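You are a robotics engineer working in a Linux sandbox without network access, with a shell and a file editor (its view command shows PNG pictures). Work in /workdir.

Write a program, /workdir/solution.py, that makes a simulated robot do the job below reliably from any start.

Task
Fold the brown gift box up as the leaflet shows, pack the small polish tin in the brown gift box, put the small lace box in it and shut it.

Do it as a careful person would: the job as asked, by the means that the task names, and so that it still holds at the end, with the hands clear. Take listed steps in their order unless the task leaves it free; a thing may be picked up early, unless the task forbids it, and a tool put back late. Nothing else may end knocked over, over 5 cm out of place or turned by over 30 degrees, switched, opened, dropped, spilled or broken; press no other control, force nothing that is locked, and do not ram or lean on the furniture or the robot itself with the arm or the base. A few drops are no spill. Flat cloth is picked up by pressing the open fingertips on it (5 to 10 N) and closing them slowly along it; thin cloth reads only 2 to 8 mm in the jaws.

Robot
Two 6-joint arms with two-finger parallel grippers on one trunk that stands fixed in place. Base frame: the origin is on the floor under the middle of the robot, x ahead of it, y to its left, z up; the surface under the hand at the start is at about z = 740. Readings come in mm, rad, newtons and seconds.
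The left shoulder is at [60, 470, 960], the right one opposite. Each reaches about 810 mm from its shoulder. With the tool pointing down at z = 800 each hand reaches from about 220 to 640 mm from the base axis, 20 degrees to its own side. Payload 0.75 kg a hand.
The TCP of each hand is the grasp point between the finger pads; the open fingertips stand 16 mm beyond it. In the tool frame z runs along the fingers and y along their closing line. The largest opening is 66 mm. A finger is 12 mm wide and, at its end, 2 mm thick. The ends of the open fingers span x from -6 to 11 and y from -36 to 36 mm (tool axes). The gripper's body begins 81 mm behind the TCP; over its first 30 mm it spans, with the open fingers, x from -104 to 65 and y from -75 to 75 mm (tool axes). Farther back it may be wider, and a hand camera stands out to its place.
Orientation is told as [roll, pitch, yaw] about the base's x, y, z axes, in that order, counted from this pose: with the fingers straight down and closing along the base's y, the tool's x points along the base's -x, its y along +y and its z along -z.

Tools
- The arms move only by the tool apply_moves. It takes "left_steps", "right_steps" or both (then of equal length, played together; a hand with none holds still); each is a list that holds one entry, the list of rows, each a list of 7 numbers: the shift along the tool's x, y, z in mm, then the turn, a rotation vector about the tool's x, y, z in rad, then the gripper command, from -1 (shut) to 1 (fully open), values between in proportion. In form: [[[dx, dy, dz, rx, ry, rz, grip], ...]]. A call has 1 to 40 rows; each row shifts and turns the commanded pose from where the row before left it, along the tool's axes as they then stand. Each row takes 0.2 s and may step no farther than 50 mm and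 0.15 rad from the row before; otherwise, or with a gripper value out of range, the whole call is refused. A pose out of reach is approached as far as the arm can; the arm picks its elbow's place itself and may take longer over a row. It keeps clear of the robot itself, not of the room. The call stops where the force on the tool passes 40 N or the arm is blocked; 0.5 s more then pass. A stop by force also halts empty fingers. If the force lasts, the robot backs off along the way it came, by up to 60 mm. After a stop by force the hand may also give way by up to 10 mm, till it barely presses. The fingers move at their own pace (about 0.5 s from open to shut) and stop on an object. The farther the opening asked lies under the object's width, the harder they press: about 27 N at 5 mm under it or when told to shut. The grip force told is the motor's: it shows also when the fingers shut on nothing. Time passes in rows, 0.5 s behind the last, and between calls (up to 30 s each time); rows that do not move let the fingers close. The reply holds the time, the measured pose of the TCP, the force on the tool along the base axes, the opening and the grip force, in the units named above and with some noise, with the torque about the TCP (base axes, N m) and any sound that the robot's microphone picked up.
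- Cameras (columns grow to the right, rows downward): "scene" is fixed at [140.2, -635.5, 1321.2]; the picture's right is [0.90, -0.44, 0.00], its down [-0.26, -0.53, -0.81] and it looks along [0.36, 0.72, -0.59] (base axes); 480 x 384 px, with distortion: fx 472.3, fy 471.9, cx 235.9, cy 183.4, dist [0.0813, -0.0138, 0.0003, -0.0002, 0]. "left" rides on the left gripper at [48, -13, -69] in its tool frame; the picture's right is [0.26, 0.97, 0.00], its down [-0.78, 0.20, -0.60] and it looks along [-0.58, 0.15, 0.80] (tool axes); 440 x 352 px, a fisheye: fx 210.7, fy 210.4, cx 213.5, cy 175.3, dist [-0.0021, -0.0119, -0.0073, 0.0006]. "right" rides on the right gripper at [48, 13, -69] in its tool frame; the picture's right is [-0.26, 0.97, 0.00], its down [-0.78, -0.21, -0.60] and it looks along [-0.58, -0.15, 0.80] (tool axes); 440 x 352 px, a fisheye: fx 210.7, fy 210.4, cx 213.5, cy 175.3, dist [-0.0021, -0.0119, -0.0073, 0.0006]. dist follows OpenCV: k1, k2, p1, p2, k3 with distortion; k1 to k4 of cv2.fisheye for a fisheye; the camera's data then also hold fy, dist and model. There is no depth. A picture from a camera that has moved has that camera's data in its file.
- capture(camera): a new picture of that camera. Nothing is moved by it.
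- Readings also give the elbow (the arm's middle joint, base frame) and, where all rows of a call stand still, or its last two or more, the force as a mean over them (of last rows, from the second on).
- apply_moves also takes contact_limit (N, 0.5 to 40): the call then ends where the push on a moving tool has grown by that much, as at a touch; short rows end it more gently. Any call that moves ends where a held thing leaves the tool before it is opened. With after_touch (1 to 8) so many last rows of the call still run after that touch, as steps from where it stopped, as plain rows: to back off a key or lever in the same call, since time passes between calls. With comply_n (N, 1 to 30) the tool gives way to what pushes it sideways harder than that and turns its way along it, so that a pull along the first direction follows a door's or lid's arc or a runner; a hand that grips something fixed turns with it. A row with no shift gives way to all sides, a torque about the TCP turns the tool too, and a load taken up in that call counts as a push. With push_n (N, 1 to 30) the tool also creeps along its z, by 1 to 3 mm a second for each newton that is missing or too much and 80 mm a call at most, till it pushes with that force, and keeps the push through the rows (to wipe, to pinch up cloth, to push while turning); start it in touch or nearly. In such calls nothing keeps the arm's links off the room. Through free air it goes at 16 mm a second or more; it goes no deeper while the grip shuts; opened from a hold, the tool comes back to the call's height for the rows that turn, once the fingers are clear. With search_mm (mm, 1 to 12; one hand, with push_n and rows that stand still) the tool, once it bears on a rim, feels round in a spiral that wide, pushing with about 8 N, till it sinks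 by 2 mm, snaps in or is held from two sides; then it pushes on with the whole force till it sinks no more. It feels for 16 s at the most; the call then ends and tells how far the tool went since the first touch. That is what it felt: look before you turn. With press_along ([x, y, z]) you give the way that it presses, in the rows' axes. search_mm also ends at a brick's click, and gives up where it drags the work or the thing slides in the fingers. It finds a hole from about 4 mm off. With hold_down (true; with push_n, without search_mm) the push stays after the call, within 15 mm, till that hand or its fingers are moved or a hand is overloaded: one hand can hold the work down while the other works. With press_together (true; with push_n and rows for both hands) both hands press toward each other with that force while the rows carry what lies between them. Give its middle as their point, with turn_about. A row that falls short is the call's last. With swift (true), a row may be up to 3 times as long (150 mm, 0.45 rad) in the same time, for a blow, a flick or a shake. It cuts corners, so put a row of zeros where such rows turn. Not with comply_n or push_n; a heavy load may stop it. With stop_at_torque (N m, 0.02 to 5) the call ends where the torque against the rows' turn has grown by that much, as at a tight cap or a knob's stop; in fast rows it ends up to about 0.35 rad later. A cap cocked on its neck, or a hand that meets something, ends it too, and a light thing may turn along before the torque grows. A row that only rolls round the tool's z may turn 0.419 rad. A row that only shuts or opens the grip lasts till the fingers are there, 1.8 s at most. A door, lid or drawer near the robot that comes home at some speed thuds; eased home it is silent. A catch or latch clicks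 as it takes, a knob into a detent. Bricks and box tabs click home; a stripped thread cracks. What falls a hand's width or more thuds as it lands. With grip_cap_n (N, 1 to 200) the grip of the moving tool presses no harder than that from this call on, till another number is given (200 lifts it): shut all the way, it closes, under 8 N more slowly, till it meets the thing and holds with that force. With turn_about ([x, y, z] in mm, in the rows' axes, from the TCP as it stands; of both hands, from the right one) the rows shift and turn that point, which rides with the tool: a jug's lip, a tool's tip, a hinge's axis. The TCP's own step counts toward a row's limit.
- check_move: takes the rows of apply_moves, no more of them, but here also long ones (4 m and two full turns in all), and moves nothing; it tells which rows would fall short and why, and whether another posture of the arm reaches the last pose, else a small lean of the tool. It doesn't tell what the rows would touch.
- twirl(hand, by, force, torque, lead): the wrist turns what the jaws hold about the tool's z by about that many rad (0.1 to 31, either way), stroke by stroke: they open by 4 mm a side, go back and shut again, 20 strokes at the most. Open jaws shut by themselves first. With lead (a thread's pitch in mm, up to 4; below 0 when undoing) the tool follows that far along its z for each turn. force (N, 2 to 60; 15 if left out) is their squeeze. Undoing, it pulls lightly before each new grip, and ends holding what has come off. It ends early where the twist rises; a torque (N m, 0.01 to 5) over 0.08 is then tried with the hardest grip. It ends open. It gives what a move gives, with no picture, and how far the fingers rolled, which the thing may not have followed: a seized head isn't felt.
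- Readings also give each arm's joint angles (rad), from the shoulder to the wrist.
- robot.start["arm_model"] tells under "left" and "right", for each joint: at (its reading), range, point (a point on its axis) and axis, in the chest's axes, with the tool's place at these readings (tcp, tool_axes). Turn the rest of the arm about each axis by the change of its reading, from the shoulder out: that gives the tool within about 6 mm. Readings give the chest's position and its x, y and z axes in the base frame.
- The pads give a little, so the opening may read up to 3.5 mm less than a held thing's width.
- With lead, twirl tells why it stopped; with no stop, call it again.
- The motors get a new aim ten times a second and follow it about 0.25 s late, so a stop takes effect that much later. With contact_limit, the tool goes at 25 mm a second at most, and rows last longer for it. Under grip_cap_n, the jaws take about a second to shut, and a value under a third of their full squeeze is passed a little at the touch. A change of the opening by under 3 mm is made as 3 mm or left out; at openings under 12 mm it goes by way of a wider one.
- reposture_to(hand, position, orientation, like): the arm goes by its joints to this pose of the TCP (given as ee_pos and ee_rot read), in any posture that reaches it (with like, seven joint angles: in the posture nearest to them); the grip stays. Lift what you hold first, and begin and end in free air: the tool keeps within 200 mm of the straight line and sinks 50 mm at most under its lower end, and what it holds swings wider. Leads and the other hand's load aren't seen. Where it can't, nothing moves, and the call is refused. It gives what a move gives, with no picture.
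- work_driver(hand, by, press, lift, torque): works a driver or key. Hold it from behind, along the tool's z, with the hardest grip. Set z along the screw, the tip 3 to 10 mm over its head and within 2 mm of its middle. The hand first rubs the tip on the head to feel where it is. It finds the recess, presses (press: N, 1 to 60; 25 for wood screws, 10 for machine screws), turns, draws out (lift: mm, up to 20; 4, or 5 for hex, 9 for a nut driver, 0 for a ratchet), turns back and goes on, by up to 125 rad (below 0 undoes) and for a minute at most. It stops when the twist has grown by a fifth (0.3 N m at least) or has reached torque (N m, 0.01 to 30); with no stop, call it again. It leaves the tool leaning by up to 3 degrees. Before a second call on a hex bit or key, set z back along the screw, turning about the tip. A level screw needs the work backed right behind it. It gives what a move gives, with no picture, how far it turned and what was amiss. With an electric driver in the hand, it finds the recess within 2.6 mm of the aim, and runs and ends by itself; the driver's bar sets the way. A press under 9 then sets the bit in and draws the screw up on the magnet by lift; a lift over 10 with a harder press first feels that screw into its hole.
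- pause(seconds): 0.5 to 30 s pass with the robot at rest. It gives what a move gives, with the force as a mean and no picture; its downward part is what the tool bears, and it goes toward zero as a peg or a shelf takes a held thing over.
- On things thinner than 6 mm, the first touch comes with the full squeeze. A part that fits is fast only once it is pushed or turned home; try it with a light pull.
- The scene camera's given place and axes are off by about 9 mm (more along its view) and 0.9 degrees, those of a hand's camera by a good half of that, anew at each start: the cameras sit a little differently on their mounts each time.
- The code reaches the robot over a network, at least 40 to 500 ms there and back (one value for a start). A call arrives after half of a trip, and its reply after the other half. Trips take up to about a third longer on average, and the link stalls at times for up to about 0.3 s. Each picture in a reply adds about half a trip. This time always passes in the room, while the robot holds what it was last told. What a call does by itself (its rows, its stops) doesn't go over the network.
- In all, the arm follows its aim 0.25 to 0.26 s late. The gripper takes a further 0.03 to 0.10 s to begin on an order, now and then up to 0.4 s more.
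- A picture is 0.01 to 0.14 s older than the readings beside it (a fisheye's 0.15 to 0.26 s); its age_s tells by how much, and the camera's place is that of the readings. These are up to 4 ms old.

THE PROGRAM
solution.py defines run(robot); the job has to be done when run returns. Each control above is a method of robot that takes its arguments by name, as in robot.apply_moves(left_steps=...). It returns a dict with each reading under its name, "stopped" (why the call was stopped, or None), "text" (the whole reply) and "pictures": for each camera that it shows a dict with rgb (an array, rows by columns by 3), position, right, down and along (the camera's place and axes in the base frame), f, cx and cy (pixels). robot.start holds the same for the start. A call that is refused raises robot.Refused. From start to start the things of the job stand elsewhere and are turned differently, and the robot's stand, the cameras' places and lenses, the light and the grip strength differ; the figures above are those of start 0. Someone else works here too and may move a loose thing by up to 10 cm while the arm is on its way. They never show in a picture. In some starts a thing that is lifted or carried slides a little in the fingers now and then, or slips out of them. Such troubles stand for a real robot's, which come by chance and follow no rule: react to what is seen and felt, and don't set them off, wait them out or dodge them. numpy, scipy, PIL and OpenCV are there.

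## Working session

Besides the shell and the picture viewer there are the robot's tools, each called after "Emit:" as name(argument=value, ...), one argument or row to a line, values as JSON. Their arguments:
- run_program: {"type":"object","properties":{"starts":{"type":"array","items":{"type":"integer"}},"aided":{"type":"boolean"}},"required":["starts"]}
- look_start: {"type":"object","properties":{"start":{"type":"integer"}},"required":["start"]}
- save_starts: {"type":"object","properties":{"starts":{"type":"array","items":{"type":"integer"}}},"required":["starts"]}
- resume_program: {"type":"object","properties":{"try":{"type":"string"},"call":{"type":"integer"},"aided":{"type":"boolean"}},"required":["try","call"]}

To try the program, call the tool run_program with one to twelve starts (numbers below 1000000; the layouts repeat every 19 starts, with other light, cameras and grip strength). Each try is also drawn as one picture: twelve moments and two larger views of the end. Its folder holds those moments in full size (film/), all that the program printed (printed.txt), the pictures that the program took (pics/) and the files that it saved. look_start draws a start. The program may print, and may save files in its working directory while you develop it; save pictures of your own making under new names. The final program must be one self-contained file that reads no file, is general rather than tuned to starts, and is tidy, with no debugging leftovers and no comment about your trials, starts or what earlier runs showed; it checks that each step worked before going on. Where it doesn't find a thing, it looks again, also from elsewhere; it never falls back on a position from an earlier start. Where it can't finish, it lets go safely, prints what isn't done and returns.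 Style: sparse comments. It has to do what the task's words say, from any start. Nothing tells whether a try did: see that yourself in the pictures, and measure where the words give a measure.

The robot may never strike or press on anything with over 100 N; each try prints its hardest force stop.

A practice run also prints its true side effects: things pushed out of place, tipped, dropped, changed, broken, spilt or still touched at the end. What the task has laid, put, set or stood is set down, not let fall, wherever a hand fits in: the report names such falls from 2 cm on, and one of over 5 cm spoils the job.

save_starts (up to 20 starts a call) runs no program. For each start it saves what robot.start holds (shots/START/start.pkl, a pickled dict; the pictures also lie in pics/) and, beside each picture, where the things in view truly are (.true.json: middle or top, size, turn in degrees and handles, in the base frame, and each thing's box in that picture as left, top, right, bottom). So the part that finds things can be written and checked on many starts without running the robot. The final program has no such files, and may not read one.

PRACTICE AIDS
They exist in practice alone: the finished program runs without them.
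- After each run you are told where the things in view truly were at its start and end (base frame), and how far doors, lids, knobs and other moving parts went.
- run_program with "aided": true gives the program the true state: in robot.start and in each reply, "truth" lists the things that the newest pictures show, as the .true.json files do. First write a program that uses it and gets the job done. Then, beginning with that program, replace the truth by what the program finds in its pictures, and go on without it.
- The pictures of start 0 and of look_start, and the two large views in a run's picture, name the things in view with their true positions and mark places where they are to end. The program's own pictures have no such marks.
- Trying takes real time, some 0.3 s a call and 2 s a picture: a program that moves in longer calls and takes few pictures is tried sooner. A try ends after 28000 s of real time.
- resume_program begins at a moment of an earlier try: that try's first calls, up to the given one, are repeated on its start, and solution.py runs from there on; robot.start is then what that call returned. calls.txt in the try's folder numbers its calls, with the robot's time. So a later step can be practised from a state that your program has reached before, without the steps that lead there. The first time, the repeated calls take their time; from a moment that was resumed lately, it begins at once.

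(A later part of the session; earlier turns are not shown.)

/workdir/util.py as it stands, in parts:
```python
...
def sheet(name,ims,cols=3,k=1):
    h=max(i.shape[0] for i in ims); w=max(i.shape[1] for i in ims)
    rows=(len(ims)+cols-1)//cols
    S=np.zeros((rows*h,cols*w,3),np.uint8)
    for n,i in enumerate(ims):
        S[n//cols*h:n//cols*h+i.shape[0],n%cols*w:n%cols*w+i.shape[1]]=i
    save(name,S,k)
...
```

View /workdir/v/a.png

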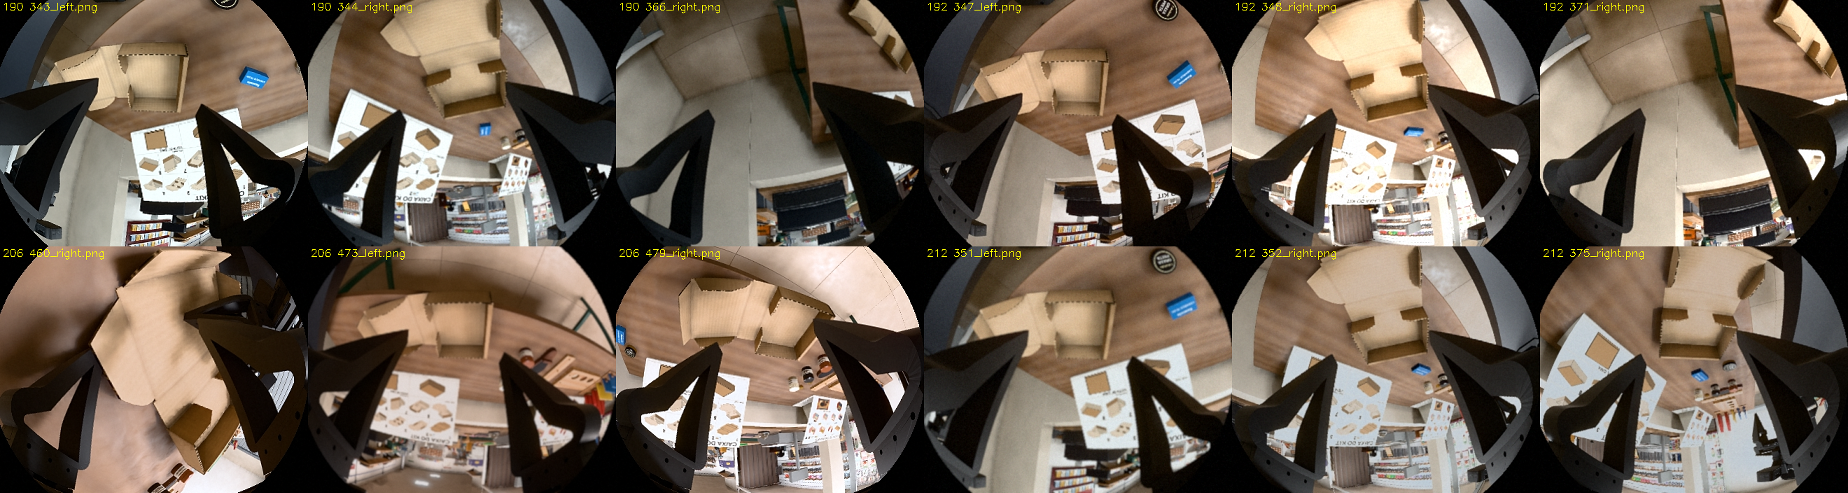

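View /workdir/v/b.png

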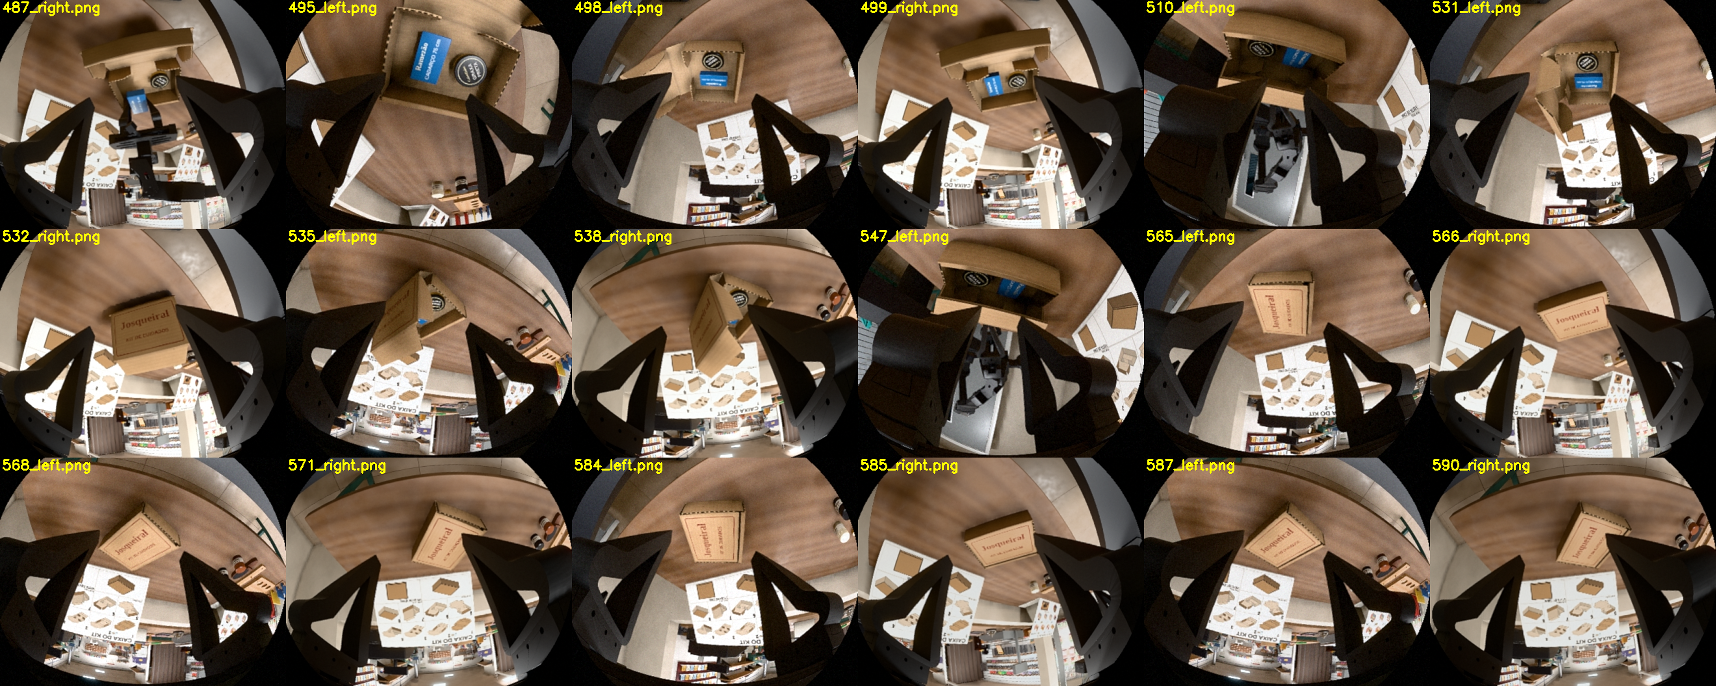

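```bash
cd /workdir && python3 - <<'E'
import glob,numpy as np,cv2
from PIL import Image
from util import sheet
def pics(d): return [p for p in sorted(glob.glob(d+'/pics/*.png'),key=lambda p:int(p.split('/')[-1].split('_')[0])) if not p.split('/')[-1].startswith('000')]
for d in sorted(glob.glob('runs/07[89]_*')):
    C=[l.split() for l in open(d+'/calls.txt')]
    print(d[-3:],' '.join(str(round(float(b[1])-float(a[1])-.3)) for a,b in zip(C,C[1:]) if b[-1]=='pause'))
ims=[]
for d in ('078_start190','078_start192','079_start206','079_start212'):
    d='runs/'+d; C=[l.split() for l in open(d+'/calls.txt')]
    rp=[int(c[0]) for c in C if c[-1]=='reposture_to' and int(c[0])>3][0]
    caps=[int(c[0]) for c in C if c[-1]=='capture']; P=pics(d); print(d,len(caps),len(P))
    k=sum(c<rp for c in caps)
    for p in P[k-3:k]:
        im=np.array(Image.open(p).convert('RGB')); cv2.putText(im,d[-3:]+' '+p.split('/')[-1],(3,18),0,.7,(255,255,0),2); ims.append(im)
sheet('a',ims,6,.7)
E
```

```text
190 28 28 12 12 12 12 2 14 14 8 6 10 6
191 28 28 12 12 12 12 2 14 14 8 6 10 6
192 29 29 12 13 13 12 2 15 14 8 6 11 6
193 28 28 12 12 12 12 2 14 14 8 6 10 6
194 28 28 13 12 12 12 2 14 14 14 8 6 10 6
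195 28 28 12 12 12 12 2 14 14 14 14 8 6 10 6
196 28 28 12 12 12 12 2 14 14 8 6 10 6
197 28 28 12 12 12 12 2 14 14 14 8 6 10 6
198 28 28 28 12 12 12 12 2 14 14 8 6 10 6
199 28 28 12 12 12 12 2 14 14 8 6 10 6
200 29 29 12 13 12 12 3 15 14 8 6 10 6
201 28 28 12 12 12 12 2 14 14 8 6 10 6
202 28 29 13 12 12 12 2 14 15 9 7 10 6
203 28 28 12 12 12 12 2 14 14 8 6 10 6
204 28 28 12 12 12 12 2 14 14 8 6 10 6
205 28 28 12 12 12 12 2 14 14 8 6 10 10 6
206 29 29 13 13 12 13 2 14 14 8 6 11 6
207 29 29 13 13 12 13 2 14 15 8 6 11 6
208 28 28 12 12 12 13 3 14 15 14 8 6 10 6
209 28 29 12 13 13 13 3 15 15 9 6 11 7
210 29 29 13 13 13 12 2 15 15 9 6 11 6
211 28 28 12 12 12 12 2 14 14 8 6 10 6
212 28 28 12 12 12 12 2 14 14 8 6 10 6
213 28 28 12 13 12 12 2 14 14 14 8 6 11 6
runs/078_start190 81 81
runs/078_start192 80 80
runs/079_start206 114 114
runs/079_start212 84 84
```

View /workdir/v/a.png

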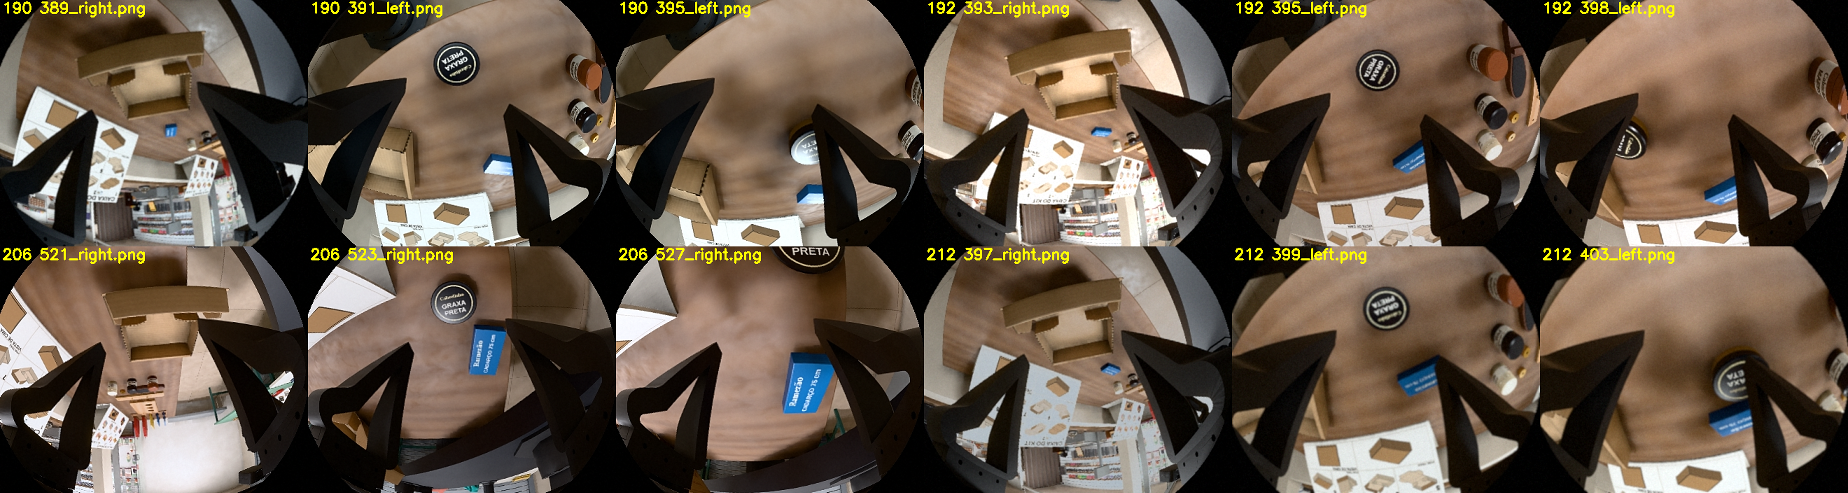

